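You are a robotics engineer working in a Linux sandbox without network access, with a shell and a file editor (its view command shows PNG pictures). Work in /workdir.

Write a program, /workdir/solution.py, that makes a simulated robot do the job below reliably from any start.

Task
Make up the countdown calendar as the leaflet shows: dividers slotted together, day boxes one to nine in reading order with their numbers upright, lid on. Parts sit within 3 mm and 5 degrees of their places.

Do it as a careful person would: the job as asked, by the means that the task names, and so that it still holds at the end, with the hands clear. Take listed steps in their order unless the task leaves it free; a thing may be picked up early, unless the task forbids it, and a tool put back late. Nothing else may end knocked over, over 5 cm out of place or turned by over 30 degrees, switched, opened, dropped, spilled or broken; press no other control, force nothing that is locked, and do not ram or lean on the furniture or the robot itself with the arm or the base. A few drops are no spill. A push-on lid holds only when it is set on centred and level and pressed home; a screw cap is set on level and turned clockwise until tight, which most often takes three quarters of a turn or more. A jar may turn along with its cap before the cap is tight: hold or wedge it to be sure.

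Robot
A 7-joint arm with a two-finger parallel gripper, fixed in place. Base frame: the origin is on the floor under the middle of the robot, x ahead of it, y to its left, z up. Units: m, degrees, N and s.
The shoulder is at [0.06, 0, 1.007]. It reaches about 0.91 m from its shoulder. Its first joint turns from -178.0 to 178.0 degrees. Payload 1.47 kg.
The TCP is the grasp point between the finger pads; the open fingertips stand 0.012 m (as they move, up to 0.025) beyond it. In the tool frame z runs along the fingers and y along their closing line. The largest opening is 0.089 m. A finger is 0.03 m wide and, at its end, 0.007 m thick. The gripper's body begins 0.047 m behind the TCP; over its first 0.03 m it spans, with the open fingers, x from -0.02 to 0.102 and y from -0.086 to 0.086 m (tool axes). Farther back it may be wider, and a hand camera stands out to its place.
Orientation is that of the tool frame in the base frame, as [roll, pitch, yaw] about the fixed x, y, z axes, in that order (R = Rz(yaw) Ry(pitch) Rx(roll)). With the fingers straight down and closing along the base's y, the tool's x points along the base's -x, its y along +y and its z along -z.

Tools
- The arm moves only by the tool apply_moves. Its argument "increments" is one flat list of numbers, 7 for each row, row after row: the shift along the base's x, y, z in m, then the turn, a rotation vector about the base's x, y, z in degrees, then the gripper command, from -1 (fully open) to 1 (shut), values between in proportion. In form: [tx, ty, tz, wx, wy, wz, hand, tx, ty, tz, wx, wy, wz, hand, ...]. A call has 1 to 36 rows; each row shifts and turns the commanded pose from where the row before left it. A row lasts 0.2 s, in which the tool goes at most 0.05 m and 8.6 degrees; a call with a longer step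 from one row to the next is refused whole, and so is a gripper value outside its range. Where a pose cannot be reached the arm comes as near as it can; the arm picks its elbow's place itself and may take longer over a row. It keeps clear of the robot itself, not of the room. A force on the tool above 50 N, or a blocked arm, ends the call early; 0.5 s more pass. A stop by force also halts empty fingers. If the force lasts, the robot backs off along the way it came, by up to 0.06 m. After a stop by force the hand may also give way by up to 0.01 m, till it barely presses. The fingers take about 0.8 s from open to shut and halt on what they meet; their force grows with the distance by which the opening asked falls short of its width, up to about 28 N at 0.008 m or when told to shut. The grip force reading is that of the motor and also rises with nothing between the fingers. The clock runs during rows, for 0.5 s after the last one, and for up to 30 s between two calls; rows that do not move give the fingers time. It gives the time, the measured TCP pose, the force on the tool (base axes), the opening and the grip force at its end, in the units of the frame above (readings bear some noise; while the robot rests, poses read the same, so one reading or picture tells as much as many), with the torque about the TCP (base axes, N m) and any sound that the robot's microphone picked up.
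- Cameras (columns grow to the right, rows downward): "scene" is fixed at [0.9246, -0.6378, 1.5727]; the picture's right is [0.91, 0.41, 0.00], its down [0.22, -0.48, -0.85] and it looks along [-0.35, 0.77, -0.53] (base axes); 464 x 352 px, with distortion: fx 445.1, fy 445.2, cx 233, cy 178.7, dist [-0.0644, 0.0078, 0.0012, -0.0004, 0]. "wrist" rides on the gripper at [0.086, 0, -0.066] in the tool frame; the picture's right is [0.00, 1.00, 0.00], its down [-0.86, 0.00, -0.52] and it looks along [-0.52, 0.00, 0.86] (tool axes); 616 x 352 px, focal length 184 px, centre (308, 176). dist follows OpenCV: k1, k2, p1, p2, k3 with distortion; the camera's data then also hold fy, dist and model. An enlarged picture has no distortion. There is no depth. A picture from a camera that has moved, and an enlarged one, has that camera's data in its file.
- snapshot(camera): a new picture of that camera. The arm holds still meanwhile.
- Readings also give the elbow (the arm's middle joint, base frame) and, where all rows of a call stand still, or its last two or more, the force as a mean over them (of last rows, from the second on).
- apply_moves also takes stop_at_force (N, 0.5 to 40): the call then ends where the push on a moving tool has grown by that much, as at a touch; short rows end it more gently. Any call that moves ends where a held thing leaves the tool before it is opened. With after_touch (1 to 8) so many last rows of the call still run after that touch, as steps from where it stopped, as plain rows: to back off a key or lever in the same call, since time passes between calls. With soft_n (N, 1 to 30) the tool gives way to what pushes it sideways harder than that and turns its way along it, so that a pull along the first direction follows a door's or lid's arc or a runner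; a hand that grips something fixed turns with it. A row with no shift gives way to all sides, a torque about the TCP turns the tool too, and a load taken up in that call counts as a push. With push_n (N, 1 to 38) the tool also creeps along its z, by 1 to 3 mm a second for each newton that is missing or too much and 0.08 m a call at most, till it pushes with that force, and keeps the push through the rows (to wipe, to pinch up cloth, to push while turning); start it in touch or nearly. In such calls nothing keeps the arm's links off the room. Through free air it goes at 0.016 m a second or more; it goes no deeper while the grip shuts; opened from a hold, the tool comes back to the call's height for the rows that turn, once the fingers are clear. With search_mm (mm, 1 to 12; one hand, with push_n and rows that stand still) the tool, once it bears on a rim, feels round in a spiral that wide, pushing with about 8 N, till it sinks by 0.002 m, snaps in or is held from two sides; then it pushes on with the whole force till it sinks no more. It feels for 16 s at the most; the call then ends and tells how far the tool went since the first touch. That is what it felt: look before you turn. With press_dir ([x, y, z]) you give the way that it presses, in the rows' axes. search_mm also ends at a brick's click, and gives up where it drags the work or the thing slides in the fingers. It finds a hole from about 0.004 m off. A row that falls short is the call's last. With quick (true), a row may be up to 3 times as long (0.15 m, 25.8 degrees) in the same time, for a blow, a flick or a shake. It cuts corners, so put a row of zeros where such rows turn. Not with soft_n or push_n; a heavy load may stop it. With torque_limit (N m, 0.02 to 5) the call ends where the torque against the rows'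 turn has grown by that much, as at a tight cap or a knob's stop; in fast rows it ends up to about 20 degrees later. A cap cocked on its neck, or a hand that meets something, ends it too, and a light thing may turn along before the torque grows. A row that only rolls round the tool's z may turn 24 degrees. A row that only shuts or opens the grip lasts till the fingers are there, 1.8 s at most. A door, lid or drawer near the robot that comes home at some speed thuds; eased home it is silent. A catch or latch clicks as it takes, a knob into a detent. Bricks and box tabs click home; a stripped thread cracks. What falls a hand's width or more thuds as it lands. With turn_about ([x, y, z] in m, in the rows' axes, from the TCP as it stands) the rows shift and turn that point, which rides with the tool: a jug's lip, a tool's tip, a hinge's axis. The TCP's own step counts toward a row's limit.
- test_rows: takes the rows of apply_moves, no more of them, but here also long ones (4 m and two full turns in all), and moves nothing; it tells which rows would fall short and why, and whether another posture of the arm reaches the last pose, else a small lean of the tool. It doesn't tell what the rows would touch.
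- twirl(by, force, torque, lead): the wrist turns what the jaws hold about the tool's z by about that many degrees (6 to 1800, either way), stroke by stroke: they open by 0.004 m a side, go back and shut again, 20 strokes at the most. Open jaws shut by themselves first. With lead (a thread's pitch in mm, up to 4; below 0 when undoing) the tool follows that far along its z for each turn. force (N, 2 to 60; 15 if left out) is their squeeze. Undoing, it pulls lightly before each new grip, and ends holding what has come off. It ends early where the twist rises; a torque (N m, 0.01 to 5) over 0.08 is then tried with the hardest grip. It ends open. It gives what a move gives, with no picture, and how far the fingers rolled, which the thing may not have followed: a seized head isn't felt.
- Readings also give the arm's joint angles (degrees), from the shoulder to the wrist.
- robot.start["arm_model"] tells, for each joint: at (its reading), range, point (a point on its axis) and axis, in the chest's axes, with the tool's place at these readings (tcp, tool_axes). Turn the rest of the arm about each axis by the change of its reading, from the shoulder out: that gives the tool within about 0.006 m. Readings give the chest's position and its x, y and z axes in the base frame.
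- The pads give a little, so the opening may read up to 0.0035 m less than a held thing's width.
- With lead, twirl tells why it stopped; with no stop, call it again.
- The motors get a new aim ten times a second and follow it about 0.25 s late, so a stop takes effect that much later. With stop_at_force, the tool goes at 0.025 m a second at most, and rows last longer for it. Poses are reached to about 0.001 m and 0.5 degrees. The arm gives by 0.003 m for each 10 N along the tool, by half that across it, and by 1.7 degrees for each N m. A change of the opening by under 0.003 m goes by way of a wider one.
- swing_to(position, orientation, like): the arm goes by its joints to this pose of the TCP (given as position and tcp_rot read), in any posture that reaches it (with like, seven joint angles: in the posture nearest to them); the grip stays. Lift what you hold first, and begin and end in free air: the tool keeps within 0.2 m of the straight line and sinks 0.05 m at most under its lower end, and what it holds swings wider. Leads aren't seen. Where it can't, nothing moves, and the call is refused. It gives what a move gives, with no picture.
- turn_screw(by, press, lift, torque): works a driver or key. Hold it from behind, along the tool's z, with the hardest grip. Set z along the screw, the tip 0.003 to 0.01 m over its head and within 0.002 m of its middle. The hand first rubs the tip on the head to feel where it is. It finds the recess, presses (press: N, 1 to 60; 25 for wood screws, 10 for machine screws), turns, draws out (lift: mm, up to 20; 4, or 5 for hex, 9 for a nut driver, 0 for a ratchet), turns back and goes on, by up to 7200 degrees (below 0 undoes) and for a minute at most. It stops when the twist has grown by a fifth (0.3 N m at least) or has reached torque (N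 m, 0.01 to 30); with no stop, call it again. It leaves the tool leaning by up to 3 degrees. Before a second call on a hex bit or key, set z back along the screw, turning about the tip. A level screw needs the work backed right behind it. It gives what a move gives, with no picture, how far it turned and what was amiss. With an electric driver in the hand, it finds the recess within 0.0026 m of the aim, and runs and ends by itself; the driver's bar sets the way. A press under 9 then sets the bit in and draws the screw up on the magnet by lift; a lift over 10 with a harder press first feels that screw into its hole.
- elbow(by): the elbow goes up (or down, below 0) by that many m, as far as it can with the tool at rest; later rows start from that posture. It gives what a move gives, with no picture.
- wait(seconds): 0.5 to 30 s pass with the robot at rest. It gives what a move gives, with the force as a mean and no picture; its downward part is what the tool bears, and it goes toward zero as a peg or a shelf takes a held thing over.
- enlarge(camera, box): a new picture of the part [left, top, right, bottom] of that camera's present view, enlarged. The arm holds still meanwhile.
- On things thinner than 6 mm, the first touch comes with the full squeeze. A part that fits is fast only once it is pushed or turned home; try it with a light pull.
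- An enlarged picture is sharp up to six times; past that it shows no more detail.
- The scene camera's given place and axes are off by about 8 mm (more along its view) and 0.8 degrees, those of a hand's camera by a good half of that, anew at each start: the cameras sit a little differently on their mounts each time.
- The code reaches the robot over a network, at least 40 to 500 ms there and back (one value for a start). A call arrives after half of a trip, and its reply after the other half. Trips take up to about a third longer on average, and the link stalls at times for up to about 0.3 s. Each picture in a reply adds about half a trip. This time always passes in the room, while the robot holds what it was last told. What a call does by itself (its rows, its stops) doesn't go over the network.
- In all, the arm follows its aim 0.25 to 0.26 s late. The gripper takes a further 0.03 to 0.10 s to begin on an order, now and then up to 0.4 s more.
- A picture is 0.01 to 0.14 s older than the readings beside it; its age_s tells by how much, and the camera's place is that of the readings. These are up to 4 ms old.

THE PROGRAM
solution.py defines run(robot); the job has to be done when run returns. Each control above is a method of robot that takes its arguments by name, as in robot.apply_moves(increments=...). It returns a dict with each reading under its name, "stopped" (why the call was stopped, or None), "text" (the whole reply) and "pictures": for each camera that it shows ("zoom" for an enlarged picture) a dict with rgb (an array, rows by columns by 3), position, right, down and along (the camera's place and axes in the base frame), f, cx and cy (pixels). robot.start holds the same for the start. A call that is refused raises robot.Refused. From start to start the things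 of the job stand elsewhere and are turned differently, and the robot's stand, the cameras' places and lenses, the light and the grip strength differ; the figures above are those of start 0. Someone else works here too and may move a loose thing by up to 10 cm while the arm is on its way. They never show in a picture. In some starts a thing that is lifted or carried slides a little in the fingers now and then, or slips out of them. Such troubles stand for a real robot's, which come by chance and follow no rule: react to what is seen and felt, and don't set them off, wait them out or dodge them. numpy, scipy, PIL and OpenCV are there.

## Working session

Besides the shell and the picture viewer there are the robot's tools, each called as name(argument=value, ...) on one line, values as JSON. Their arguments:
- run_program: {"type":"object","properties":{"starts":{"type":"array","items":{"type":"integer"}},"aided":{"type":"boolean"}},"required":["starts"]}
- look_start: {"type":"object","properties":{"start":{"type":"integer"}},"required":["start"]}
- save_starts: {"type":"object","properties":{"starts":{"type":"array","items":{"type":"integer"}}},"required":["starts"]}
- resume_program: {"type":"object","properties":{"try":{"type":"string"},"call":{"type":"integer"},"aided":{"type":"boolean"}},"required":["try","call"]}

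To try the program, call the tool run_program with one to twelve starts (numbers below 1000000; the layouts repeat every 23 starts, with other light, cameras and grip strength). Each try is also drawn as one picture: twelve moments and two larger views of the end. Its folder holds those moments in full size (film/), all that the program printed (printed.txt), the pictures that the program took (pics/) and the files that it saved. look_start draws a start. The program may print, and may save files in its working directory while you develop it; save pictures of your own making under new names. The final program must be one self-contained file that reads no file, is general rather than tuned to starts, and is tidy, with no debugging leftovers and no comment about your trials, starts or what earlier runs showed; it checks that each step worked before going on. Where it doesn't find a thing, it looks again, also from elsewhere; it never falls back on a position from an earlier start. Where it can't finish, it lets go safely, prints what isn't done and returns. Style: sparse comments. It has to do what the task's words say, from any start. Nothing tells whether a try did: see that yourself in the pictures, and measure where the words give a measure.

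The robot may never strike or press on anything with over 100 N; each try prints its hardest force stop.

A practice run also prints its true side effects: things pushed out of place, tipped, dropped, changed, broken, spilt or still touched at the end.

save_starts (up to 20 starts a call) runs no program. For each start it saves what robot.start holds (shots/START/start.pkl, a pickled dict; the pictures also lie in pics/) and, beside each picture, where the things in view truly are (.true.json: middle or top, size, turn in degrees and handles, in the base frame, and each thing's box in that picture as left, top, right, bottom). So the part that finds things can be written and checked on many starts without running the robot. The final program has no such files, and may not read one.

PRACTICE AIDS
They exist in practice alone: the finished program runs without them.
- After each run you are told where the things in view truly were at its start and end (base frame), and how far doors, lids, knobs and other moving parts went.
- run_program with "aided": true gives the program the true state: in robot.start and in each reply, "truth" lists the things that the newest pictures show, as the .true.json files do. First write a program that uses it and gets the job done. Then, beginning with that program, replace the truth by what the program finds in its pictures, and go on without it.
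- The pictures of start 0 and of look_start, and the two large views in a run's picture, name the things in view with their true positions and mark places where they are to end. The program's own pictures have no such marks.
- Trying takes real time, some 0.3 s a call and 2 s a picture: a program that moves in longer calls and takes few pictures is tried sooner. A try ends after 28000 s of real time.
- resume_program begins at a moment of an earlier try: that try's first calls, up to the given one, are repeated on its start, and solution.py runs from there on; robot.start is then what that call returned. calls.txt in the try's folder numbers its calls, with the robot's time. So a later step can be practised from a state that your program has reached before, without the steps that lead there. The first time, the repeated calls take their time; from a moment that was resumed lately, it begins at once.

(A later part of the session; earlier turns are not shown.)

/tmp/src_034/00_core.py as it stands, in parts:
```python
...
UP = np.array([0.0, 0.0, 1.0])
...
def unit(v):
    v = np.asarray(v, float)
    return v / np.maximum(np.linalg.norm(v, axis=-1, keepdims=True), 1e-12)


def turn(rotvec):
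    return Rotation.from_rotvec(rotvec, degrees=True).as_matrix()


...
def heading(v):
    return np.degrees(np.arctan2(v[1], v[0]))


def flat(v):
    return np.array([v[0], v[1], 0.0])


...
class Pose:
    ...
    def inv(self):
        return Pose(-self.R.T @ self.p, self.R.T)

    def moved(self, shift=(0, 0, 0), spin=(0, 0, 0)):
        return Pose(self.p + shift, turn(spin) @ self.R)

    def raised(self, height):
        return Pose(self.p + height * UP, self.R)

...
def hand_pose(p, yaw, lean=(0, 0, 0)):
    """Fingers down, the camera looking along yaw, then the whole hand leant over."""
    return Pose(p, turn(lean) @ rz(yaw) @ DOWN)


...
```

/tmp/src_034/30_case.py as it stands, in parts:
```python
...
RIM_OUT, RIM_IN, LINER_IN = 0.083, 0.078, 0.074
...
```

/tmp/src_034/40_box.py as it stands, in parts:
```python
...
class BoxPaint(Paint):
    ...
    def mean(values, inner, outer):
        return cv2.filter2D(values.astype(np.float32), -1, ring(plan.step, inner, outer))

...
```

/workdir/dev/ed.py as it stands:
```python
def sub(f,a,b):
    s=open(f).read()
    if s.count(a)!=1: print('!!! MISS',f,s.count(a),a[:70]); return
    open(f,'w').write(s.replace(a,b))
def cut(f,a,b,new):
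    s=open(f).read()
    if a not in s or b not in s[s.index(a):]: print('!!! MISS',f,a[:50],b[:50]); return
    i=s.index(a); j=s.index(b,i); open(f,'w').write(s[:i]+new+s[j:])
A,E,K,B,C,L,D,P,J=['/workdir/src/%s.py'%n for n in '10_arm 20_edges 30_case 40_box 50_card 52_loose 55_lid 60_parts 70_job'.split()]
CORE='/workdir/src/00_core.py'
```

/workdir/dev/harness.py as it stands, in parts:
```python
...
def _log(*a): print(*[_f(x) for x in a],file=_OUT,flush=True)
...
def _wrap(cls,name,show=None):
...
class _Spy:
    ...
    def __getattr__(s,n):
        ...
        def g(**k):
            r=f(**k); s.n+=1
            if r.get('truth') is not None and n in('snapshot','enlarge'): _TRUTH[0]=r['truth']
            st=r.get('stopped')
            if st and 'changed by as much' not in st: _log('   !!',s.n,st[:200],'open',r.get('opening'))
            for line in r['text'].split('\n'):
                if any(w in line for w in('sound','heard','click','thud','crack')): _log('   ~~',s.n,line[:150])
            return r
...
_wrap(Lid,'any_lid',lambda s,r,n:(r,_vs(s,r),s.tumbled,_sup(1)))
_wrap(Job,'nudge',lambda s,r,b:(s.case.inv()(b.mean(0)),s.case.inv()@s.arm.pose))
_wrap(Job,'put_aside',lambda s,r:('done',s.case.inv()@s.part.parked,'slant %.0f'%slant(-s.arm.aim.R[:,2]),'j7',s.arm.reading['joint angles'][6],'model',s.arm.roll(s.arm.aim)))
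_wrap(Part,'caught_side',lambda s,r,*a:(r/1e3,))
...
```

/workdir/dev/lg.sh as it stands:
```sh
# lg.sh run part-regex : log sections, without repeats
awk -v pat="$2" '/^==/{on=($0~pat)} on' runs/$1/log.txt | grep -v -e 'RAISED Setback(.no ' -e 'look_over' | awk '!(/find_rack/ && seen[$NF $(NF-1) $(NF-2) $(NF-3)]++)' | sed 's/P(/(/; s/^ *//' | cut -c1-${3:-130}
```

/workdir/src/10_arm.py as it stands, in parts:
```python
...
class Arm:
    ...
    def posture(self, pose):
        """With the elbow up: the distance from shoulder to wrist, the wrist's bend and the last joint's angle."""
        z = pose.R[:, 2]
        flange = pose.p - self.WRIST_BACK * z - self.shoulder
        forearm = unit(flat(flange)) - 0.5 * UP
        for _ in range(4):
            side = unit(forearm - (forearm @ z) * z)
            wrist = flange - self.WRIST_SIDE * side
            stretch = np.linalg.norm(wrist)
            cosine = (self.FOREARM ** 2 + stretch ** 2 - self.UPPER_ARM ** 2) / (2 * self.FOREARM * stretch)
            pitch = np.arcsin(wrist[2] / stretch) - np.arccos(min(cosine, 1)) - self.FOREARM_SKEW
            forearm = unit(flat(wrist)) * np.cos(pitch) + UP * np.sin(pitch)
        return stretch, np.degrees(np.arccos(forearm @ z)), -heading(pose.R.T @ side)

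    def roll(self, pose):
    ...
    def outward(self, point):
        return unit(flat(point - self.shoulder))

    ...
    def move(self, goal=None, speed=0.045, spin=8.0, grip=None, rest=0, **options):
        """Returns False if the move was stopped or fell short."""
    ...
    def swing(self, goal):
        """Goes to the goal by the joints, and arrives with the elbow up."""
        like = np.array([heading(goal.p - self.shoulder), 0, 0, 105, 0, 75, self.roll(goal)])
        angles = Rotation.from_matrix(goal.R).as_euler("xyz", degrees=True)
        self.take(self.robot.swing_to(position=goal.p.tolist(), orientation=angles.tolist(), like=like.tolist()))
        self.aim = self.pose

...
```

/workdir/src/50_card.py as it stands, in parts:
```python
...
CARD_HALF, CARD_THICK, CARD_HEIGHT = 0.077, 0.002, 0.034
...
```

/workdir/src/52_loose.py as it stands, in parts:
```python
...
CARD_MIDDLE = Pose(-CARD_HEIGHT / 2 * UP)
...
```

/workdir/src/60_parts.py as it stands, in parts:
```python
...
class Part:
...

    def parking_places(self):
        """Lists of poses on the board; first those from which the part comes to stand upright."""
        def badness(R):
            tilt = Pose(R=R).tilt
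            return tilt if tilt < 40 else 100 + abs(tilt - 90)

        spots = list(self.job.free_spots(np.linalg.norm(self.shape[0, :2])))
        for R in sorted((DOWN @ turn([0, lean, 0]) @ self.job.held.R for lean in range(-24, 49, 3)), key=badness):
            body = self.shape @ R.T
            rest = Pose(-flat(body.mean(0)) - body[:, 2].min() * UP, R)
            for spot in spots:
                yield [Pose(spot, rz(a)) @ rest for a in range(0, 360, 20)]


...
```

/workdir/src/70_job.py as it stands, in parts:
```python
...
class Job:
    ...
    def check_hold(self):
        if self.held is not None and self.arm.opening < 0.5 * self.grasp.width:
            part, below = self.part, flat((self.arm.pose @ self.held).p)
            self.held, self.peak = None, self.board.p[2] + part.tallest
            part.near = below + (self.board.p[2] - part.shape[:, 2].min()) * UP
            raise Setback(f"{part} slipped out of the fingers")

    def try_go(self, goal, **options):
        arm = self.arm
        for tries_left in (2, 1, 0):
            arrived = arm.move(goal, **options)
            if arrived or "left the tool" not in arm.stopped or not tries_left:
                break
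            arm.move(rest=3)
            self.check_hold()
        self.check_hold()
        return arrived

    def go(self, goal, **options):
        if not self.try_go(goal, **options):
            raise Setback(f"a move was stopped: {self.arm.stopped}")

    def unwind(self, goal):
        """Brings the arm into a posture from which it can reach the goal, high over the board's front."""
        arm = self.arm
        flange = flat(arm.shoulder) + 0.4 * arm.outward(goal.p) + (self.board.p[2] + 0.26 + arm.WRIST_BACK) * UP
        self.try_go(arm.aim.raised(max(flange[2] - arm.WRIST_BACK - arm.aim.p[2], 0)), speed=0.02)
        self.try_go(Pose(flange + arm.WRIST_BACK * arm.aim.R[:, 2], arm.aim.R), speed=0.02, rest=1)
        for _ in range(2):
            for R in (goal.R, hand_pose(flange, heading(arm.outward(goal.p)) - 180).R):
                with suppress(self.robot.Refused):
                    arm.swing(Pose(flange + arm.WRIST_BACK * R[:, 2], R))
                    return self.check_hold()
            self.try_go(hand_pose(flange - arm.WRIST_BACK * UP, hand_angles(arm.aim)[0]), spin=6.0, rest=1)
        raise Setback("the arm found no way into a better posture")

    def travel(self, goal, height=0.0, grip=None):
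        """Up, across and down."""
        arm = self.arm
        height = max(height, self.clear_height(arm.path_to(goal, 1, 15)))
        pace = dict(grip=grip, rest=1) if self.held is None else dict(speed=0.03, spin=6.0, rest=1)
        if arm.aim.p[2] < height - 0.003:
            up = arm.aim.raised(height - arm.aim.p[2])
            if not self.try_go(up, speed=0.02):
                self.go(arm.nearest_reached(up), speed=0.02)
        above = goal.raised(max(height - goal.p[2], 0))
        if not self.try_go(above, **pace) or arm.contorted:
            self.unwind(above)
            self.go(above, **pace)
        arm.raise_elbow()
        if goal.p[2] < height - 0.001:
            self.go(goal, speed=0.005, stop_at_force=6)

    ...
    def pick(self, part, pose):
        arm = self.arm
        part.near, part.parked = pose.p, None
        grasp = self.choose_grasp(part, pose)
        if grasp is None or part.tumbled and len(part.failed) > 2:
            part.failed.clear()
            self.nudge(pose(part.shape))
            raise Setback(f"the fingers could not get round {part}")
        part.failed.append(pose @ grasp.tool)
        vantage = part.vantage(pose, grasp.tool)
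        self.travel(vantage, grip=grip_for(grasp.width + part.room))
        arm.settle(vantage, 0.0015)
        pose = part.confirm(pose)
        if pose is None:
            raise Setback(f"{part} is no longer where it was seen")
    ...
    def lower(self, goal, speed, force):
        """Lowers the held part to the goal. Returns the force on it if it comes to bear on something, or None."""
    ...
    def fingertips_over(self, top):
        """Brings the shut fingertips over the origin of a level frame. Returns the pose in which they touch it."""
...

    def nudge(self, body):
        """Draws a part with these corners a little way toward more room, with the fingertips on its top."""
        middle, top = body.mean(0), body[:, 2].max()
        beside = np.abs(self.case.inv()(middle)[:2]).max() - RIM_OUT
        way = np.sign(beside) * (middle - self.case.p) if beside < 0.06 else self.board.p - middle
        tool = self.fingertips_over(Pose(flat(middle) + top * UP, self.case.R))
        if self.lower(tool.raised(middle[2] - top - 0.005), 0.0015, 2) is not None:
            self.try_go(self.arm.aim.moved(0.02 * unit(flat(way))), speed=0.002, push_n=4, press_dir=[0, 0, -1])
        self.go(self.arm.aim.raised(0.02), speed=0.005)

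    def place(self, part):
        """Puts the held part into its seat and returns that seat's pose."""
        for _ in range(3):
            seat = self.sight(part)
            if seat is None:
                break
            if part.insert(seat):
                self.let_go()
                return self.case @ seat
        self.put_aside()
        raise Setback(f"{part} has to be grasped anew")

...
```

run_program(starts=[75,78,79,80,81,82,83,84], aided=true)

```text
start 75: the program ran to its end; ended at 611 s after 353 calls; force stops 0; side effects: none; picture: runs/046_start75/film.png
truly, at the start (base frame, m): calendar case middle [0.354, 0.295, 0.779], turned -44.0 degrees; divider middle [0.258, 0.59, 0.771], turned -45.0 degrees; divider middle [0.315, 0.647, 0.771], turned -45.0 degrees; divider middle [0.23, 0.562, 0.771], turned -45.0 degrees; divider middle [0.286, 0.619, 0.771], turned -45.0 degrees; day box middle [0.232, 0.368, 0.77], turned -157.0 degrees; day box middle [0.007, 0.534, 0.768], turned 126.0 degrees; day box middle [0.624, 0.334, 0.77], turned -69.0 degrees; day box middle [0.171, 0.419, 0.77], turned 37.0 degrees; day box middle [0.569, 0.093, 0.77], turned -149.0 degrees; day box middle [0.512, 0.521, 0.768], turned 88.0 degrees; day box middle [0.101, 0.559, 0.77], turned -48.0 degrees; day box middle [0.521, 0.36, 0.77], turned -166.0 degrees; day box middle [0.141, 0.699, 0.77], turned 126.0 degrees; calendar lid middle [0.706, 0.185, 0.76], turned 1.0 degrees; project board middle [0.378, 0.407, 0.744], turned -45.0 degrees
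truly, at the end (base frame, m): calendar case middle [0.354, 0.296, 0.779], turned -44.0 degrees; divider middle [0.371, 0.314, 0.773], turned -44.0 degrees; divider middle [0.336, 0.278, 0.773], turned 136.0 degrees; divider middle [0.311, 0.252, 0.805], turned 46.0 degrees; divider middle [0.286, 0.618, 0.771], turned -45.0 degrees; day box middle [0.232, 0.368, 0.77], turned -157.0 degrees; day box middle [0.007, 0.534, 0.768], turned 126.0 degrees; day box middle [0.624, 0.334, 0.77], turned -69.0 degrees; day box middle [0.171, 0.419, 0.77], turned 37.0 degrees; day box middle [0.569, 0.093, 0.77], turned -149.0 degrees; day box middle [0.512, 0.521, 0.768], turned 88.0 degrees; day box middle [0.101, 0.559, 0.77], turned -48.0 degrees; day box middle [0.521, 0.36, 0.77], turned -166.0 degrees; day box middle [0.141, 0.699, 0.77], turned 126.0 degrees; calendar lid middle [0.706, 0.185, 0.76], turned 1.0 degrees; project board middle [0.378, 0.407, 0.744], turned -45.0 degrees
a brown divider slipped out of the fingers
a brown divider has to be grasped anew
=> a brown divider True
a brown divider slipped out of the fingers
the arm found no way into a better posture
a brown divider has to be grasped anew
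=> a brown divider True
a grey divider slipped out of the fingers
the arm found no way into a better posture
the arm found no way into a better posture
the arm found no way into a better posture
the arm found no way into a better posture
the arm found no way into a better posture
the arm found no way into a better posture
=> a grey divider False
Not done: a grey divider, a grey divider.

start 78: the program ran to its end; ended at 690 s after 385 calls; force stops 0; side effects: none; picture: runs/046_start78/film.png
truly, at the start (base frame, m): calendar case middle [0.397, 0.355, 0.779], turned -45.0 degrees; divider middle [0.263, 0.525, 0.771], turned -45.0 degrees; divider middle [0.32, 0.582, 0.771], turned -45.0 degrees; divider middle [0.235, 0.497, 0.771], turned -45.0 degrees; divider middle [0.292, 0.554, 0.771], turned -45.0 degrees; day box middle [0.314, 0.254, 0.77], turned -102.0 degrees; day box middle [0.138, 0.449, 0.77], turned -75.0 degrees; day box middle [0.609, 0.329, 0.77], turned -177.0 degrees; day box middle [0.215, 0.665, 0.77], turned -133.0 degrees; day box middle [0.548, -0.035, 0.77], turned -10.0 degrees; day box middle [0.356, 0.129, 0.769], turned -151.0 degrees; day box middle [0.163, 0.612, 0.77], turned 148.0 degrees; day box middle [0.589, 0.039, 0.77], turned -61.0 degrees; day box middle [0.026, 0.569, 0.767], turned -92.0 degrees; calendar lid middle [0.729, 0.205, 0.76], turned 57.0 degrees; card stand middle [0.278, 0.54, 0.758], turned -45.0 degrees
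truly, at the end (base frame, m): calendar case middle [0.398, 0.355, 0.779], turned -45.0 degrees; divider middle [0.415, 0.372, 0.773], turned -45.0 degrees; divider middle [0.38, 0.337, 0.773], turned -45.0 degrees; divider middle [0.379, 0.372, 0.773], turned -135.0 degrees; divider middle [0.453, 0.411, 0.813], turned -135.0 degrees; day box middle [0.314, 0.254, 0.77], turned -102.0 degrees; day box middle [0.138, 0.449, 0.77], turned -75.0 degrees; day box middle [0.609, 0.329, 0.77], turned -177.0 degrees; day box middle [0.215, 0.665, 0.77], turned -133.0 degrees; day box middle [0.548, -0.035, 0.77], turned -10.0 degrees; day box middle [0.356, 0.129, 0.769], turned -151.0 degrees; day box middle [0.163, 0.612, 0.77], turned 148.0 degrees; day box middle [0.589, 0.039, 0.77], turned -61.0 degrees; day box middle [0.026, 0.569, 0.767], turned -92.0 degrees; calendar lid middle [0.729, 0.205, 0.76], turned 57.0 degrees; project board middle [0.383, 0.341, 0.744], turned -45.0 degrees
a brown divider slipped out of the fingers
=> a brown divider True
a brown divider slipped out of the fingers
=> a brown divider True
a grey divider slipped out of the fingers
a grey divider has to be grasped anew
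=> a grey divider True
a grey divider slipped out of the fingers
a grey divider has to be grasped anew
the arm fell short
the arm fell short
the arm fell short
the arm fell short
the arm fell short
=> a grey divider False
Not done: a grey divider.

start 79: the program ran to its end; ended at 578 s after 313 calls; force stops 0; side effects: none; picture: runs/046_start79/film.png
truly, at the start (base frame, m): calendar case middle [0.373, 0.333, 0.779], turned -53.0 degrees; divider middle [0.187, 0.59, 0.771], turned -45.0 degrees; divider middle [0.244, 0.647, 0.771], turned -45.0 degrees; divider middle [0.159, 0.562, 0.771], turned -45.0 degrees; divider middle [0.216, 0.619, 0.771], turned -45.0 degrees; day box middle [0.407, 0.096, 0.77], turned -132.0 degrees; day box middle [0.031, 0.749, 0.762], turned -133.0 degrees; day box middle [0.526, 0.4, 0.77], turned 1.0 degrees; day box middle [0.544, 0.11, 0.77], turned -138.0 degrees; day box middle [0.017, 0.576, 0.77], turned 17.0 degrees; day box middle [0.429, 0.501, 0.77], turned 86.0 degrees; day box middle [-0.043, 0.631, 0.768], turned 99.0 degrees; calendar lid middle [0.64, 0.252, 0.76], turned -109.0 degrees; project board middle [0.308, 0.407, 0.744], turned -45.0 degrees
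truly, at the end (base frame, m): calendar case middle [0.37, 0.336, 0.779], turned -53.0 degrees; divider middle [0.35, 0.321, 0.773], turned -53.0 degrees; divider middle [0.39, 0.35, 0.773], turned -53.0 degrees; divider middle [0.385, 0.316, 0.773], turned 37.0 degrees; divider middle [0.355, 0.355, 0.773], turned -143.0 degrees; day box middle [0.407, 0.096, 0.77], turned -132.0 degrees; day box middle [0.031, 0.749, 0.762], turned -133.0 degrees; day box middle [0.526, 0.4, 0.77], turned 1.0 degrees; day box middle [0.094, 0.438, 0.77], turned -113.0 degrees; day box middle [0.544, 0.11, 0.77], turned -138.0 degrees; day box middle [0.245, 0.247, 0.77], turned -3.0 degrees; day box middle [0.017, 0.576, 0.77], turned 17.0 degrees; day box middle [0.429, 0.501, 0.77], turned 86.0 degrees; day box middle [-0.043, 0.631, 0.768], turned 99.0 degrees; calendar lid middle [0.64, 0.252, 0.76], turned -109.0 degrees; project board middle [0.308, 0.407, 0.744], turned -45.0 degrees
a brown divider slipped out of the fingers
=> a brown divider True
a brown divider slipped out of the fingers
=> a brown divider True
a grey divider slipped out of the fingers
=> a grey divider True
a grey divider slipped out of the fingers
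a grey divider has to be grasped anew
=> a grey divider True
The calendar is made up.

start 80: the program ran to its end; ended at 875 s after 517 calls; force stops 0; side effects: none; picture: runs/046_start80/film.png
truly, at the start (base frame, m): calendar case middle [0.332, 0.397, 0.779], turned 126.0 degrees; divider middle [0.258, 0.587, 0.771], turned -44.0 degrees; divider middle [0.314, 0.644, 0.771], turned -44.0 degrees; divider middle [0.23, 0.558, 0.771], turned -44.0 degrees; divider middle [0.286, 0.616, 0.771], turned -44.0 degrees; day box middle [0.403, 0.148, 0.769], turned 4.0 degrees; day box middle [0.171, 0.684, 0.77], turned 49.0 degrees; day box middle [0.453, 0.54, 0.77], turned 146.0 degrees; day box middle [0.502, 0.333, 0.77], turned 37.0 degrees; day box middle [0.499, 0.117, 0.77], turned -131.0 degrees; day box middle [0.584, 0.403, 0.77], turned 71.0 degrees; day box middle [0.077, 0.508, 0.77], turned 69.0 degrees; day box middle [0.594, 0.096, 0.77], turned 174.0 degrees; day box middle [0.124, 0.77, 0.762], turned -75.0 degrees; calendar lid middle [0.713, 0.218, 0.76], turned -83.0 degrees; card stand middle [0.272, 0.601, 0.758], turned -44.0 degrees
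truly, at the end (base frame, m): calendar case middle [0.331, 0.397, 0.779], turned 126.0 degrees; divider middle [0.311, 0.383, 0.773], turned -54.0 degrees; divider middle [0.352, 0.412, 0.773], turned -54.0 degrees; divider middle [0.346, 0.377, 0.773], turned -144.0 degrees; divider middle [0.286, 0.459, 0.833], turned 127.0 degrees; day box middle [0.403, 0.148, 0.769], turned 4.0 degrees; day box middle [0.171, 0.684, 0.77], turned 49.0 degrees; day box middle [0.453, 0.54, 0.77], turned 146.0 degrees; day box middle [0.502, 0.333, 0.77], turned 37.0 degrees; day box middle [0.499, 0.117, 0.77], turned -131.0 degrees; day box middle [0.584, 0.403, 0.77], turned 71.0 degrees; day box middle [0.077, 0.508, 0.77], turned 69.0 degrees; day box middle [0.594, 0.096, 0.77], turned 174.0 degrees; day box middle [0.124, 0.77, 0.762], turned -75.0 degrees; calendar lid middle [0.713, 0.218, 0.76], turned -83.0 degrees; project board middle [0.38, 0.404, 0.744], turned -44.0 degrees
a brown divider slipped out of the fingers
=> a brown divider True
a brown divider slipped out of the fingers
=> a brown divider True
a grey divider slipped out of the fingers
a grey divider has to be grasped anew
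=> a grey divider True
a grey divider slipped out of the fingers
the grasp of a grey divider failed
the grasp of a grey divider failed
a grey divider has to be grasped anew
the grasp of a grey divider failed
the grasp of a grey divider failed
a grey divider has to be grasped anew
=> a grey divider False
Not done: a grey divider.

start 81: the program ran to its end; ended at 863 s after 452 calls; force stops 0; side effects: none; picture: runs/046_start81/film.png
truly, at the start (base frame, m): calendar case middle [0.364, 0.466, 0.779], turned 141.0 degrees; divider middle [0.258, 0.661, 0.771], turned -45.0 degrees; divider middle [0.315, 0.718, 0.771], turned -45.0 degrees; divider middle [0.286, 0.689, 0.771], turned -45.0 degrees; day box middle [0.467, 0.247, 0.77], turned -38.0 degrees; day box middle [0.016, 0.647, 0.77], turned 134.0 degrees; day box middle [0.431, 0.318, 0.77], turned 81.0 degrees; day box middle [0.183, 0.479, 0.77], turned -164.0 degrees; day box middle [0.612, 0.369, 0.77], turned -141.0 degrees; day box middle [0.478, 0.638, 0.767], turned -118.0 degrees; day box middle [0.083, 0.549, 0.77], turned 18.0 degrees; day box middle [0.607, 0.473, 0.77], turned -46.0 degrees; day box middle [0.11, 0.655, 0.77], turned -90.0 degrees; calendar lid middle [0.653, 0.242, 0.76], turned -135.0 degrees
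truly, at the end (base frame, m): calendar case middle [0.363, 0.464, 0.779], turned 141.0 degrees; divider middle [0.348, 0.445, 0.773], turned -39.0 degrees; divider middle [0.379, 0.484, 0.773], turned -39.0 degrees; divider middle [0.383, 0.449, 0.773], turned -129.0 degrees; divider middle [0.344, 0.48, 0.773], turned -129.0 degrees; day box middle [0.467, 0.247, 0.77], turned -38.0 degrees; day box middle [0.016, 0.647, 0.77], turned 134.0 degrees; day box middle [0.431, 0.318, 0.77], turned 81.0 degrees; day box middle [0.183, 0.479, 0.77], turned -164.0 degrees; day box middle [0.612, 0.369, 0.77], turned -141.0 degrees; day box middle [0.478, 0.638, 0.767], turned -118.0 degrees; day box middle [0.083, 0.549, 0.77], turned 18.0 degrees; day box middle [0.607, 0.473, 0.77], turned -46.0 degrees; day box middle [0.11, 0.655, 0.77], turned -90.0 degrees; calendar lid middle [0.653, 0.242, 0.76], turned -135.0 degrees; project board middle [0.378, 0.477, 0.744], turned -45.0 degrees
a brown divider slipped out of the fingers
a brown divider has to be grasped anew
=> a brown divider True
a brown divider slipped out of the fingers
=> a brown divider True
a grey divider slipped out of the fingers
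a grey divider has to be grasped anew
the fingers met something on their way to a grey divider
a grey divider has to be grasped anew
=> a grey divider True
a grey divider slipped out of the fingers
=> a grey divider True
The calendar is made up.

start 82: the program ran to its end; ended at 841 s after 417 calls; force stops 0; side effects: none; picture: runs/046_start82/film.png
truly, at the start (base frame, m): calendar case middle [0.428, 0.385, 0.779], turned -45.0 degrees; divider middle [0.293, 0.555, 0.771], turned -45.0 degrees; divider middle [0.35, 0.612, 0.771], turned -45.0 degrees; divider middle [0.265, 0.527, 0.771], turned -45.0 degrees; divider middle [0.322, 0.583, 0.771], turned -45.0 degrees; day box middle [0.454, 0.178, 0.77], turned 77.0 degrees; day box middle [0.107, 0.54, 0.77], turned 9.0 degrees; day box middle [0.54, 0.269, 0.77], turned -74.0 degrees; day box middle [0.307, 0.298, 0.77], turned 163.0 degrees; day box middle [0.617, 0.067, 0.77], turned 91.0 degrees; day box middle [0.615, 0.435, 0.762], turned -43.0 degrees; day box middle [0.152, 0.472, 0.77], turned -71.0 degrees; day box middle [0.381, 0.226, 0.77], turned -72.0 degrees; day box middle [0.376, 0.732, 0.762], turned -83.0 degrees; calendar lid middle [0.716, 0.178, 0.76], turned -134.0 degrees; card stand middle [0.308, 0.569, 0.758], turned -45.0 degrees
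truly, at the end (base frame, m): calendar case middle [0.43, 0.387, 0.779], turned -44.0 degrees; divider middle [0.447, 0.404, 0.773], turned 136.0 degrees; divider middle [0.412, 0.369, 0.773], turned -44.0 degrees; divider middle [0.411, 0.404, 0.773], turned 46.0 degrees; divider middle [0.448, 0.37, 0.773], turned 46.0 degrees; day box middle [0.454, 0.178, 0.77], turned 77.0 degrees; day box middle [0.107, 0.54, 0.77], turned 9.0 degrees; day box middle [0.54, 0.269, 0.77], turned -74.0 degrees; day box middle [0.307, 0.298, 0.77], turned 163.0 degrees; day box middle [0.617, 0.067, 0.77], turned 91.0 degrees; day box middle [0.615, 0.435, 0.762], turned -43.0 degrees; day box middle [0.152, 0.472, 0.77], turned -71.0 degrees; day box middle [0.381, 0.226, 0.77], turned -72.0 degrees; day box middle [0.376, 0.732, 0.762], turned -83.0 degrees; calendar lid middle [0.716, 0.178, 0.76], turned -134.0 degrees; project board middle [0.414, 0.371, 0.744], turned -45.0 degrees
a brown divider slipped out of the fingers
=> a brown divider True
a brown divider slipped out of the fingers
=> a brown divider True
a grey divider slipped out of the fingers
a grey divider has to be grasped anew
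=> a grey divider True
a grey divider slipped out of the fingers
a grey divider has to be grasped anew
a grey divider has to be grasped anew
=> a grey divider True
The calendar is made up.

start 83: the program ran to its end; ended at 427 s after 171 calls; force stops 0; side effects: none; picture: runs/046_start83/film.png
truly, at the start (base frame, m): calendar case middle [0.47, 0.271, 0.779], turned -44.0 degrees; divider middle [0.334, 0.439, 0.771], turned -44.0 degrees; divider middle [0.39, 0.496, 0.771], turned -44.0 degrees; divider middle [0.306, 0.411, 0.771], turned -44.0 degrees; divider middle [0.362, 0.468, 0.771], turned -44.0 degrees; day box middle [0.414, 0.148, 0.77], turned 34.0 degrees; day box middle [0.405, 0.595, 0.762], turned -77.0 degrees; day box middle [0.62, -0.08, 0.77], turned -109.0 degrees; day box middle [0.249, 0.307, 0.77], turned 140.0 degrees; day box middle [0.542, 0.005, 0.77], turned 126.0 degrees; day box middle [0.663, 0.294, 0.768], turned 89.0 degrees; day box middle [0.123, 0.428, 0.77], turned 41.0 degrees; day box middle [0.449, 0.077, 0.77], turned 158.0 degrees; day box middle [0.172, 0.502, 0.77], turned 169.0 degrees; calendar lid middle [0.734, 0.041, 0.76], turned 0.0 degrees; card stand middle [0.348, 0.453, 0.758], turned -44.0 degrees
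truly, at the end (base frame, m): calendar case middle [0.47, 0.271, 0.779], turned -44.0 degrees; divider middle [0.415, 0.362, 0.749], turned -134.0 degrees; divider middle [0.39, 0.496, 0.771], turned -44.0 degrees; divider middle [0.306, 0.41, 0.771], turned -44.0 degrees; divider middle [0.362, 0.468, 0.771], turned -44.0 degrees; day box middle [0.414, 0.148, 0.77], turned 34.0 degrees; day box middle [0.405, 0.595, 0.762], turned -77.0 degrees; day box middle [0.62, -0.08, 0.77], turned -109.0 degrees; day box middle [0.249, 0.307, 0.77], turned 140.0 degrees; day box middle [0.542, 0.005, 0.77], turned 126.0 degrees; day box middle [0.663, 0.294, 0.768], turned 89.0 degrees; day box middle [0.123, 0.428, 0.77], turned 41.0 degrees; day box middle [0.449, 0.077, 0.77], turned 158.0 degrees; day box middle [0.172, 0.502, 0.77], turned 169.0 degrees; calendar lid middle [0.734, 0.041, 0.76], turned 0.0 degrees; card stand middle [0.348, 0.453, 0.758], turned -44.0 degrees
a brown divider slipped out of the fingers
a move was stopped: the arm fell short
the fingers could not get round a brown divider
the fingers could not get round a brown divider
the fingers could not get round a brown divider
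the fingers could not get round a brown divider
the fingers could not get round a brown divider
=> a brown divider False
Not done: a brown divider, a brown divider, a grey divider, a grey divider.

start 84: the program ran to its end; ended at 564 s after 330 calls; force stops 0; side effects: none; picture: runs/046_start84/film.png
truly, at the start (base frame, m): calendar case middle [0.538, 0.067, 0.779], turned -88.0 degrees; divider middle [0.557, 0.282, 0.771], turned -88.0 degrees; divider middle [0.636, 0.285, 0.771], turned -88.0 degrees; divider middle [0.517, 0.281, 0.771], turned -88.0 degrees; divider middle [0.597, 0.284, 0.771], turned -88.0 degrees; day box middle [0.462, -0.087, 0.77], turned 116.0 degrees; day box middle [0.4, 0.469, 0.768], turned 111.0 degrees; day box middle [0.367, 0.13, 0.77], turned 166.0 degrees; day box middle [0.377, 0.243, 0.77], turned -2.0 degrees; day box middle [0.432, -0.196, 0.77], turned 148.0 degrees; day box middle [0.61, -0.09, 0.77], turned -134.0 degrees; day box middle [0.411, 0.33, 0.77], turned 73.0 degrees; day box middle [0.385, -0.019, 0.77], turned 62.0 degrees; day box middle [0.503, 0.453, 0.77], turned 16.0 degrees; calendar lid middle [0.606, -0.305, 0.76], turned -132.0 degrees; card stand middle [0.577, 0.283, 0.758], turned -88.0 degrees
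truly, at the end (base frame, m): calendar case middle [0.537, 0.067, 0.779], turned -88.0 degrees; divider middle [0.562, 0.068, 0.773], turned -88.0 degrees; divider middle [0.512, 0.066, 0.773], turned -88.0 degrees; divider middle [0.536, 0.092, 0.773], turned -178.0 degrees; divider middle [0.538, 0.042, 0.773], turned -178.0 degrees; day box middle [0.462, -0.087, 0.77], turned 116.0 degrees; day box middle [0.4, 0.469, 0.768], turned 111.0 degrees; day box middle [0.367, 0.13, 0.77], turned 166.0 degrees; day box middle [0.377, 0.243, 0.77], turned -2.0 degrees; day box middle [0.432, -0.196, 0.77], turned 148.0 degrees; day box middle [0.61, -0.09, 0.77], turned -134.0 degrees; day box middle [0.411, 0.33, 0.77], turned 73.0 degrees; day box middle [0.385, -0.019, 0.77], turned 62.0 degrees; day box middle [0.503, 0.453, 0.77], turned 16.0 degrees; calendar lid middle [0.606, -0.305, 0.76], turned -132.0 degrees; project board middle [0.518, 0.066, 0.744], turned -88.0 degrees
a brown divider slipped out of the fingers
=> a brown divider True
a brown divider slipped out of the fingers
a brown divider has to be grasped anew
=> a brown divider True
a grey divider slipped out of the fingers
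=> a grey divider True
a grey divider slipped out of the fingers
=> a grey divider True
The calendar is made up.
```

```bash
cd /workdir; grep -n -B6 -A3 "better posture" runs/046_start75/log.txt | cut -c1-200 | head -32; grep -n -i "refus\|swing" runs/046_start75/calls.txt | cut -c1-260 | head -8; echo; sh dev/lg.sh 046_start78 . 190 | tail -32 | head -18
```

```text
40-    measure ERR [0.1 -0.3 -0.3] yaw -17.9 tilt 90.0/88 moved [-0.2 0.3 -0.7] sup 0.60 V32
41-   fell_home False
42-  locate P(286.1 541.6 773.7 y-104.9 t90.0) ERR [0.1 -0.3 -0.3] yaw -17.9 tilt 90.0/88 sup 0.60 V32
43-   choose_grasp 36.5 P(-49.1 25.5 -17.0 y-170.0 t90.0) 34 tumbled slant 9 roll 148
44-   confirm P(286.1 541.6 773.7 y-104.9 t90.0) ERR [0.1 -0.3 -0.3] yaw -17.9 tilt 90.0/88 sup 0.54 0.60 V32
45-  pick P(-49.0 24.7 -17.0 y-169.6 t90.0) open 34.3
46:    unwind RAISED Setback('the arm found no way into a better posture') 
47-   !! short 178 attempt/put_aside P(479.5 423.3 995.0 y45.8 t15.6) P(393.6 336.5 956.3 y45.8 t74.1) (33.9 64.8 79.1 27.2 107 -92.4 15.5)
48-   unwind UNWOUND (-25.4 20.9 94 111 67.7 -29.2 99.3)
49-   lower bears: part P(-17.3 77.2 25.0 y174.7 t89.8) F [-0.2 -0.4 2.1]
--
70-    measure ERR [0.7 0.6 0.1] yaw -1.9 tilt 95.8/96 moved [-0.0 0.2 -0.5] sup 0.57 V46
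71-   fell_home False
72-  locate P(220.0 504.2 751.4 y121.6 t84.2) ERR [0.7 0.6 0.1] yaw -1.9 tilt 95.8/96 sup 0.57 V46
73-   choose_grasp 31.7 P(49.1 22.5 -18.6 y170.7 t86.1) 34 tumbled slant 12 roll -73
74-   confirm P(220.0 504.2 751.4 y121.6 t84.2) ERR [0.7 0.6 0.1] yaw -1.9 tilt 95.8/96 sup 0.57 0.57 V46
75-  pick P(49.3 24.1 -17.0 y170.1 t90.0) open 34.1
76:    unwind RAISED Setback('the arm found no way into a better posture') 
77-   !! short 293 attempt/put_aside P(478.6 422.8 995.1 y45.9 t15.5) P(394.1 337.0 956.6 y45.7 t74.6) (35.6 64.2 73.6 24.6 112 -91.9 13.7)
78:    unwind RAISED Setback('the arm found no way into a better posture') 
79-   !! short 298 attempt/put_aside P(481.7 427.6 986.0 y45.7 t15.9) P(394.1 337.0 956.6 y45.7 t74.6) (36.2 65.5 74.9 23.7 110 -91.2 13.8)
80-   !! short 299 attempt/put_aside/unwind P(481.4 426.3 989.3 y45.6 t15.9) P(481.7 427.6 1007.4 y45.7 t15.9) (34.9 65 76 25.9 109 -91.2 14.9)
81:    unwind RAISED Setback('the arm found no way into a better posture') 
82-   !! short 303 attempt/put_aside P(479.6 424.6 997.0 y45.9 t16.1) P(394.1 337.0 956.6 y45.7 t74.6) (34.2 63.4 73.6 27.4 112 -90.8 15)
83:    unwind RAISED Setback('the arm found no way into a better posture') 
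84-   !! short 308 attempt/put_aside P(482.3 426.9 987.4 y45.8 t16.0) P(394.1 337.0 956.6 y45.7 t74.6) (35.8 65.3 75.4 24 109 -91.2 13.7)
85-   !! short 309 attempt/put_aside/unwind P(481.5 426.4 989.9 y45.8 t16.0) P(482.3 426.9 1007.4 y45.8 t16.0) (36 65.1 75.3 23.7 110 -91.4 13.6)
86:    unwind RAISED Setback('the arm found no way into a better posture') 
87-   !! short 313 attempt/put_aside P(480.4 422.9 996.8 y46.0 t16.0) P(394.1 337.0 956.6 y45.7 t74.6) (36.5 64.2 72.5 22.5 112 -91.7 12.4)
88:    unwind RAISED Setback('the arm found no way into a better posture') 
89-XX FAILED a grey divider too many steps have gone wrong
90-END calls 323 views 47 cpu 46.5
182:182 334.1 s swing_to

DROP sight hand at [10.8 3.5 59.9]
sight RAISED Setback('a grey divider slipped out of the fingers') 
measure ERR [-0.2 0.2 -0.0] yaw 9.3 tilt 90.0/87 moved [0.1 0.0 0.1] sup 0.74 V53
fell_home False
locate (412.9 365.5 799.0 y-106.7 t90.0) ERR [-0.2 0.2 -0.0] yaw 9.3 tilt 90.0/87 sup 0.74 V53
choose_grasp 0 (0.0 -15.9 -17.0 y0.0 t90.0) 34 tumbled slant 10 roll -21
confirm (412.9 365.5 799.0 y-106.7 t90.0) ERR [-0.2 0.2 -0.0] yaw 9.3 tilt 90.0/87 sup 0.64 0.74 V53
pick (0.4 -16.1 -17.0 y0.0 t90.0) open 34
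lower bears: part (210.5 -13.0 -24.6 y-1.9 t89.8) F [0.3 -0.3 2.3]
put_aside done (210.3 -13.1 -24.4 y-2.0 t89.9) slant 27 j7 88.4 model 88.6
attempt RAISED Setback('a grey divider has to be grasped anew') 
measure  moved None sup 0.33 V57
measure ERR [0.0 -0.0 0.5] yaw 1.2 tilt 90.0/90 moved [-0.4 -0.3 -0.0] sup 0.65 V63
fell_home False
locate (545.1 193.1 751.5 y-21.8 t90.0) ERR [0.0 -0.0 0.5] yaw 1.2 tilt 90.0/90 sup 0.65 V63
choose_grasp 22.5 (-49.1 -18.5 -17.0 y170.0 t90.0) 34 tumbled slant 8 roll -146
confirm (545.1 193.1 751.5 y-21.8 t90.0) ERR [0.0 -0.0 0.5] yaw 1.2 tilt 90.0/90 sup 0.61 0.65 V63
pick (-49.5 -21.8 -17.0 y170.3 t90.0) open 34.2
```

```bash
cd /workdir; sh dev/lg.sh 046_start80 . 170 | tail -48 | grep -v -e fell_home -e confirm -e measure; echo;  sh dev/lg.sh 046_start83 . 170 | tail -42 | grep -v -e fell_home -e confirm -e measure | head -20
```

```text
seated False ERR [-34.8 4.4 -0.1] yaw -89.8 tilt 0.0/0 sup 0.71 V62
lies_flush False 15.2
seated False ERR [5.9 34.4 -0.1] yaw -89.8 tilt 0.0/0 sup 0.71 V62
locate (328.3 432.4 799.7 y37.4 t90.0) ERR [0.7 -0.2 0.7] yaw 10.3 tilt 90.0/88 sup 0.71 V62
choose_grasp 33.5 (45.0 -25.9 -17.0 y0.0 t90.0) 34 tumbled slant 10 roll 20
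pick RAISED Setback('the grasp of a grey divider failed') 
lies_flush False 5.7
seated False ERR [5.7 34.0 -0.2] yaw -89.9 tilt 0.0/0 sup 0.71 V69
lies_flush False -5.5
seated False ERR [-34.7 4.6 -0.2] yaw -89.9 tilt 0.0/0 sup 0.71 V69
lies_flush False 15.3
seated False ERR [6.0 34.5 -0.2] yaw -89.9 tilt 0.0/0 sup 0.71 V69
locate (327.9 432.4 799.5 y37.3 t90.0) ERR [0.3 -1.1 0.5] yaw 10.3 tilt 90.0/88 sup 0.71 V69
choose_grasp 36.5 (-49.1 -25.5 -17.0 y-10.0 t90.0) 34 tumbled slant 1 roll 11
pick (-49.3 -26.7 -17.0 y-10.0 t90.0) open 33.6
lower bears: part (-300.5 -91.4 3.2 y92.1 t89.9) F [0.9 -0.3 1.9]
put_aside done (-300.5 -91.4 3.2 y92.1 t89.9) slant 48 j7 109 model 112
attempt RAISED Setback('a grey divider has to be grasped anew') 
locate (618.5 194.5 753.5 y-21.2 t90.0) ERR [-0.0 -0.4 1.5] yaw 2.8 tilt 90.0/91 sup 0.67 V79
choose_grasp 10.5 (15.0 -18.9 -17.0 y180.0 t90.0) 34 tumbled slant 3 roll -138
pick RAISED Setback('the grasp of a grey divider failed') 
locate (617.4 184.7 753.1 y-19.9 t90.0) ERR [0.6 -0.1 1.1] yaw 2.6 tilt 90.0/91 sup 0.62 V86
choose_grasp 17 (4.1 -22.5 -17.0 y-170.0 t90.0) 34 tumbled slant 12 roll -128
pick RAISED Setback('the grasp of a grey divider failed') 
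locate (540.4 221.0 750.1 y-5.1 t90.0) ERR [-0.1 -0.1 1.1] yaw -0.1 tilt 90.0/90 sup 0.70 V93
choose_grasp 17 (4.1 -22.5 -17.0 y-170.0 t90.0) 34 tumbled slant 10 roll -136
pick (5.2 -24.9 -17.0 y9.9 t90.0) open 33.9
lower bears: part (76.0 17.4 21.7 y-95.4 t89.9) F [-0.3 -0.8 2.6]
put_aside done (76.0 17.4 21.8 y-95.5 t89.9) slant 75 j7 -146 model -147
attempt RAISED Setback('a grey divider has to be grasped anew') 
XX FAILED a grey divider too many steps have gone wrong
END calls 517 views 94 cpu 77.8

pick (0.2 0.0 5.1 y0.0 t0.1) open 1.9
DROP sight hand at [-97.8 25.1 58.4]
sight RAISED Setback('a brown divider slipped out of the fingers') 
locate (428.2 347.5 749.2 y45.2 t90.0) ERR [-1.0 0.4 0.2] yaw 0.0 tilt 90.0/90 sup 0.54 V18
choose_grasp none
!! short 60 attempt/pick/nudge (406.1 377.8 795.7 y-134.6 t0.3) P(405.9 377.4 808.2 y-134.5 t0.3) (16.3 26.3 32.7 118 -21.4 41.9 17.1)
nudge RAISED Setback('a move was stopped: the arm fell short') 
locate (428.9 347.7 750.2 y45.0 t90.0) ERR [-0.3 0.5 1.2] yaw 0.6 tilt 90.0/90 sup 0.64 V25
choose_grasp none
nudge [-100.3 26.6 -59.4] (-119.0 30.2 -16.1 y-0.3 t0.2)
pick RAISED Setback('the fingers could not get round a brown divider') 
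locate (428.6 347.8 750.4 y45.3 t90.0) ERR [-0.5 -0.3 1.4] yaw 0.2 tilt 90.0/90 sup 0.71 V32
choose_grasp none
nudge [-100.8 26.6 -59.2] (-120.7 29.7 -17.6 y-0.0 t0.2)
pick RAISED Setback('the fingers could not get round a brown divider') 
locate (428.5 348.5 749.6 y45.3 t90.0) ERR [0.4 -0.6 0.6] yaw -0.1 tilt 90.0/90 sup 0.70 V39
choose_grasp none
nudge [-101.1 26.9 -59.7] (-121.5 33.4 -15.2 y0.2 t0.1)
pick RAISED Setback('the fingers could not get round a brown divider') 
locate (428.0 349.1 749.6 y45.3 t90.0) ERR [-0.2 0.0 0.6] yaw -0.1 tilt 90.0/90 sup 0.58 V46
```

```bash
cd /workdir; tail -16 runs/046_start78/log.txt | cut -c1-200; grep -h "put_aside done" runs/04[456]_*/log.txt | sed 's/.*slant/slant/' | awk '$2>45' | sort -k4 -n | tr '\n' ';' | sed 's/slant/s/g; s/model/m/g'
```

```text
   confirm P(545.1 193.1 751.5 y-21.8 t90.0) ERR [0.0 -0.0 0.5] yaw 1.2 tilt 90.0/90 sup 0.61 0.65 V63
  pick P(-49.5 -21.8 -17.0 y170.3 t90.0) open 34.2
   lower bears: part P(16.9 77.1 71.6 y4.9 t89.9) F [0.6 0.1 2.4]
   !! short 349 attempt/put_aside/lower P(439.9 396.9 893.8 y44.9 t74.5) P(440.1 396.9 871.5 y45.0 t74.8) (-47.4 -55.9 101 142 175 45.3 59.2)
    lower RAISED Setback('the arm fell short') 
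   !! short 358 attempt/put_aside/lower P(439.5 396.7 894.9 y44.6 t74.7) P(440.1 396.9 871.5 y45.0 t74.8) (-47.2 -55.7 100 142 176 45.2 59.2)
    lower RAISED Setback('the arm fell short') 
   !! short 365 attempt/put_aside/lower P(440.4 396.6 893.9 y45.0 t74.7) P(440.1 396.9 871.5 y45.0 t74.8) (-47.7 -55.7 101 142 175 46.2 59.2)
    lower RAISED Setback('the arm fell short') 
   !! short 372 attempt/put_aside/lower P(440.7 396.6 894.9 y45.0 t74.8) P(440.1 396.9 871.5 y45.0 t74.8) (-47.5 -55.7 101 142 176 45.4 58.7)
    lower RAISED Setback('the arm fell short') 
   !! short 380 attempt/put_aside/lower P(439.4 397.0 896.4 y44.8 t74.6) P(440.1 396.9 871.5 y45.0 t74.8) (-47 -55.5 100 142 175 44.9 59.1)
    lower RAISED Setback('the arm fell short') 
XX FAILED a grey divider too many steps have gone wrong
   !! short 381  P(439.4 397.0 896.4 y44.8 t74.6) P(439.4 397.0 747.4 y44.8 t74.6) (-47 -55.5 100 142 175 44.9 59.1)
END calls 385 views 64 cpu 48.4
s 74 j7 -161 m -0.49;s 74 j7 -157 m -8.44;s 75 j7 -146 m -147;s 64 j7 -141 m -141;s 75 j7 -140 m -141;s 84 j7 -137 m -141;s 85 j7 -137 m -142;s 54 j7 -135 m -136;s 66 j7 -132 m -140;s 64 j7 -126 m -132;s 74 j7 -21.6 m -1.26;s 54 j7 7.7 m 1.55;s 54 j7 15.5 m 14.9;s 64 j7 18.7 m 1.74;s 48 j7 109 m 112;s 48 j7 122 m 122;s 85 j7 128 m 138;s 55 j7 130 m 132;s 66 j7 134 m 135;s 66 j7 137 m 140;s 65 j7 138 m 139;s 74 j7 145 m 145;s 74 j7 160 m 0.311;
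```

```bash
cd /workdir; cat > /tmp/e.py <<'EOF'
exec(open('/workdir/dev/ed.py').read())
sub(A,'''        """With the elbow up: the distance from shoulder to wrist, the wrist's bend and the last joint's angle."""''',
'''        """With the elbow up: the distance from shoulder to wrist, the wrist's bend (negative if it bends upward) and
        the last joint's angle."""''')
sub(A,'''        return stretch, np.degrees(np.arccos(forearm @ z)), -heading(pose.R.T @ side)
''','''        bend = np.degrees(np.arccos(forearm @ z)) * np.sign(0.5 - unit(z - (forearm @ z) * forearm)[2])
        return stretch, bend, -heading(pose.R.T @ side)
''')
cut(J,'''        for _ in range(2):
            for R in (goal.R, hand_pose''','    def travel(','''        upright = hand_pose(flange, heading(out) - 180).R
        for R in (goal.R, upright, turn(50 * np.cross(out, UP)) @ upright):
            with suppress(self.robot.Refused):
                arm.swing(Pose(flange + arm.WRIST_BACK * R[:, 2], R))
                if not arm.contorted:
                    break
        self.check_hold()

''')
sub(J,'''        arm = self.arm
        flange = flat(arm.shoulder) + 0.4 * arm.outward(goal.p) + (''','''        arm, out = self.arm, self.arm.outward(goal.p)
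        flange = flat(arm.shoulder) + 0.4 * out + (''')
cut(J,'    def nudge(self, body):','    def place(self','''    def stroke(self, point, depth, shift):
        """Sets the fingertips on what lies at most this deep under the point, and slides them along on it."""
        arm = self.arm
        tool = self.fingertips_over(Pose(point, self.case.R))
        if self.lower(tool.raised(-depth), 0.0015, 2) is not None:
            arm.move(arm.aim.moved(shift), speed=0.002, push_n=4, press_dir=[0, 0, -1])
            arm.aim = arm.pose
        self.go(arm.aim.raised(0.02), speed=0.005)

''')
sub(J,'self.nudge(pose(part.shape))','part.nudge(pose)')
sub(P,'''    def parking_places(self):
        """Lists of poses on the board; first those from which the part comes to stand upright."""
        def badness(R):
            tilt = Pose(R=R).tilt
            return tilt if tilt < 40 else 100 + abs(tilt - 90)
''','''    def nudge(self, pose):
        """Draws the part a little way toward more room, with the fingertips on its top."""
        job, body = self.job, pose(self.shape)
        middle, top = body.mean(0), body[:, 2].max()
        beside = np.abs(job.case.inv()(middle)[:2]).max() - RIM_OUT
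        way = np.sign(beside) * (middle - job.case.p) if beside < 0.06 else job.board.p - middle
        job.stroke(flat(middle) + top * UP, top - middle[2] + 0.005, 0.02 * unit(flat(way)))

    def parking_places(self):
        """Lists of poses on the board; first those from which the part comes to stand upright."""
        def badness(R):
            tilt = Pose(R=R).tilt
            return tilt if tilt < 40 else 100 + abs(tilt - 90) + 100 * np.ptp(self.shape @ R[2])
''')
sub(P,'''    def parking_places(self):
        if self.home and''','''    def nudge(self, pose):
        """One that lies on the board is pushed lengthwise, away from the case and the rack."""
        def room(way):
            end = middle + (CARD_HALF + 0.04) * way
            apart = min(np.linalg.norm(flat(end - fixture.p)) for fixture in (job.case, job.rack or job.case))
            return min(apart, 0.18) - 0.1 * np.linalg.norm(end - job.board.p)

        job, middle = self.job, pose(CARD_MIDDLE.p)
        if middle[2] > job.board.p[2] + 0.005:
            return super().nudge(pose)
        way = max((side * unit(flat(pose.R[:, 0])) for side in (1, -1)), key=room)
        job.stroke(middle - (CARD_HALF + 0.02) * way + 0.008 * unit(flat(middle - job.case.p)), 0.015, 0.055 * way)

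    def parking_places(self):
        if self.home and''')
sub('/workdir/dev/harness.py',"_wrap(Job,'nudge',lambda s,r,b:(s.case.inv()(b.mean(0)),s.case.inv()@s.arm.pose))","_wrap(Job,'stroke',lambda s,r,b,*a:(s.case.inv()(b),s.case.inv()@s.arm.pose))")
sub('/workdir/dev/harness.py',"""            r=f(**k); s.n+=1
""","""            try: r=f(**k); s.n+=1
            except s.Refused as e: _log('   refused',n,str(e)[:200]); raise
""")
sub('/workdir/dev/harness.py',"'j7',s.arm.reading['joint angles'][6]","'j',s.arm.reading['joint angles']")
EOF
python3 /tmp/e.py; cat dev/t_plan.py; ls shots | tr '\n' ' '
```

```text
from lib import *
import time
class R: pass
for s in map(int,sys.argv[1:]):
    r=R(); r.start=pickle.load(open(f'/workdir/shots/{s}/start.pkl','rb'))
    d=json.load(open(f'/workdir/shots/{s}/pics/000_scene.true.json')); T=[v for v in d.values() if isinstance(v,list) and v and isinstance(v[0],dict) and 'centre' in v[0]][0]
    j=Job(r); j.white=np.zeros(2); j.find_board(); j.board.p[2]=0.748
    c=[t for t in T if t['name']=='calendar case'][0]; j.case=Pose([*c['centre'][:2],0.81],rz(c['yaw']))
    out=[];t0=time.time()
    def test(part,pose):
        try: g=j.choose_grasp(part,pose)
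        except Setback: return 'X'
        lean=np.degrees(np.arccos(-g.R[2,2]))
        return '%d%s'%(round(lean),'' if j.seat_for(part,g.inv()) is not None else '!')
    D=sorted([t for t in T if t['name']=='divider'],key=lambda t:j.board.inv()(t['centre'])[1])
    parts=[Divider(j,k,sd) for k in('brown','grey') for sd in(1,-1)]
    for p,k in zip(parts,(1,3,0,2)):
        if len(D)==4: out.append(test(p,Pose([*D[k]['centre'][:2],0.788],rz(D[k]['yaw']))))
        j.blocks+=p.blocks
    out.append('|')
    B=[t for t in T if t['name']=='day box']
    res=[[] for _ in B]
    for n in (1,3,5,7,9):
        p=DayBox(j,n)
        for k,t in enumerate(B): res[k].append(test(p,Pose([*t['centre'][:2],t['centre'][2]+.0098],rz(t['yaw']))))
        j.blocks+=p.blocks
    out+=[x[0] if len(set(x))==1 else '/'.join(x) for x in res]
    L=[t for t in T if t['name']=='calendar lid']
    out+=['|']+[test(Lid(j),Pose([*t['centre'][:2],0.753],rz(t['yaw']))) for t in L]
    print(s,'case r=%.2f yaw%d'%(np.hypot(j.case.p[0]-.06,j.case.p[1]),wrap(j.case.yaw-j.board.yaw)),' '.join(out),'%.0fs'%(time.time()-t0),flush=True)
0 1 10 11 12 13 14 15 16 17 18 19 2 20 21 22 23 24 25 26 27 28 29 3 30 31 4 5 6 7 8 9 
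```

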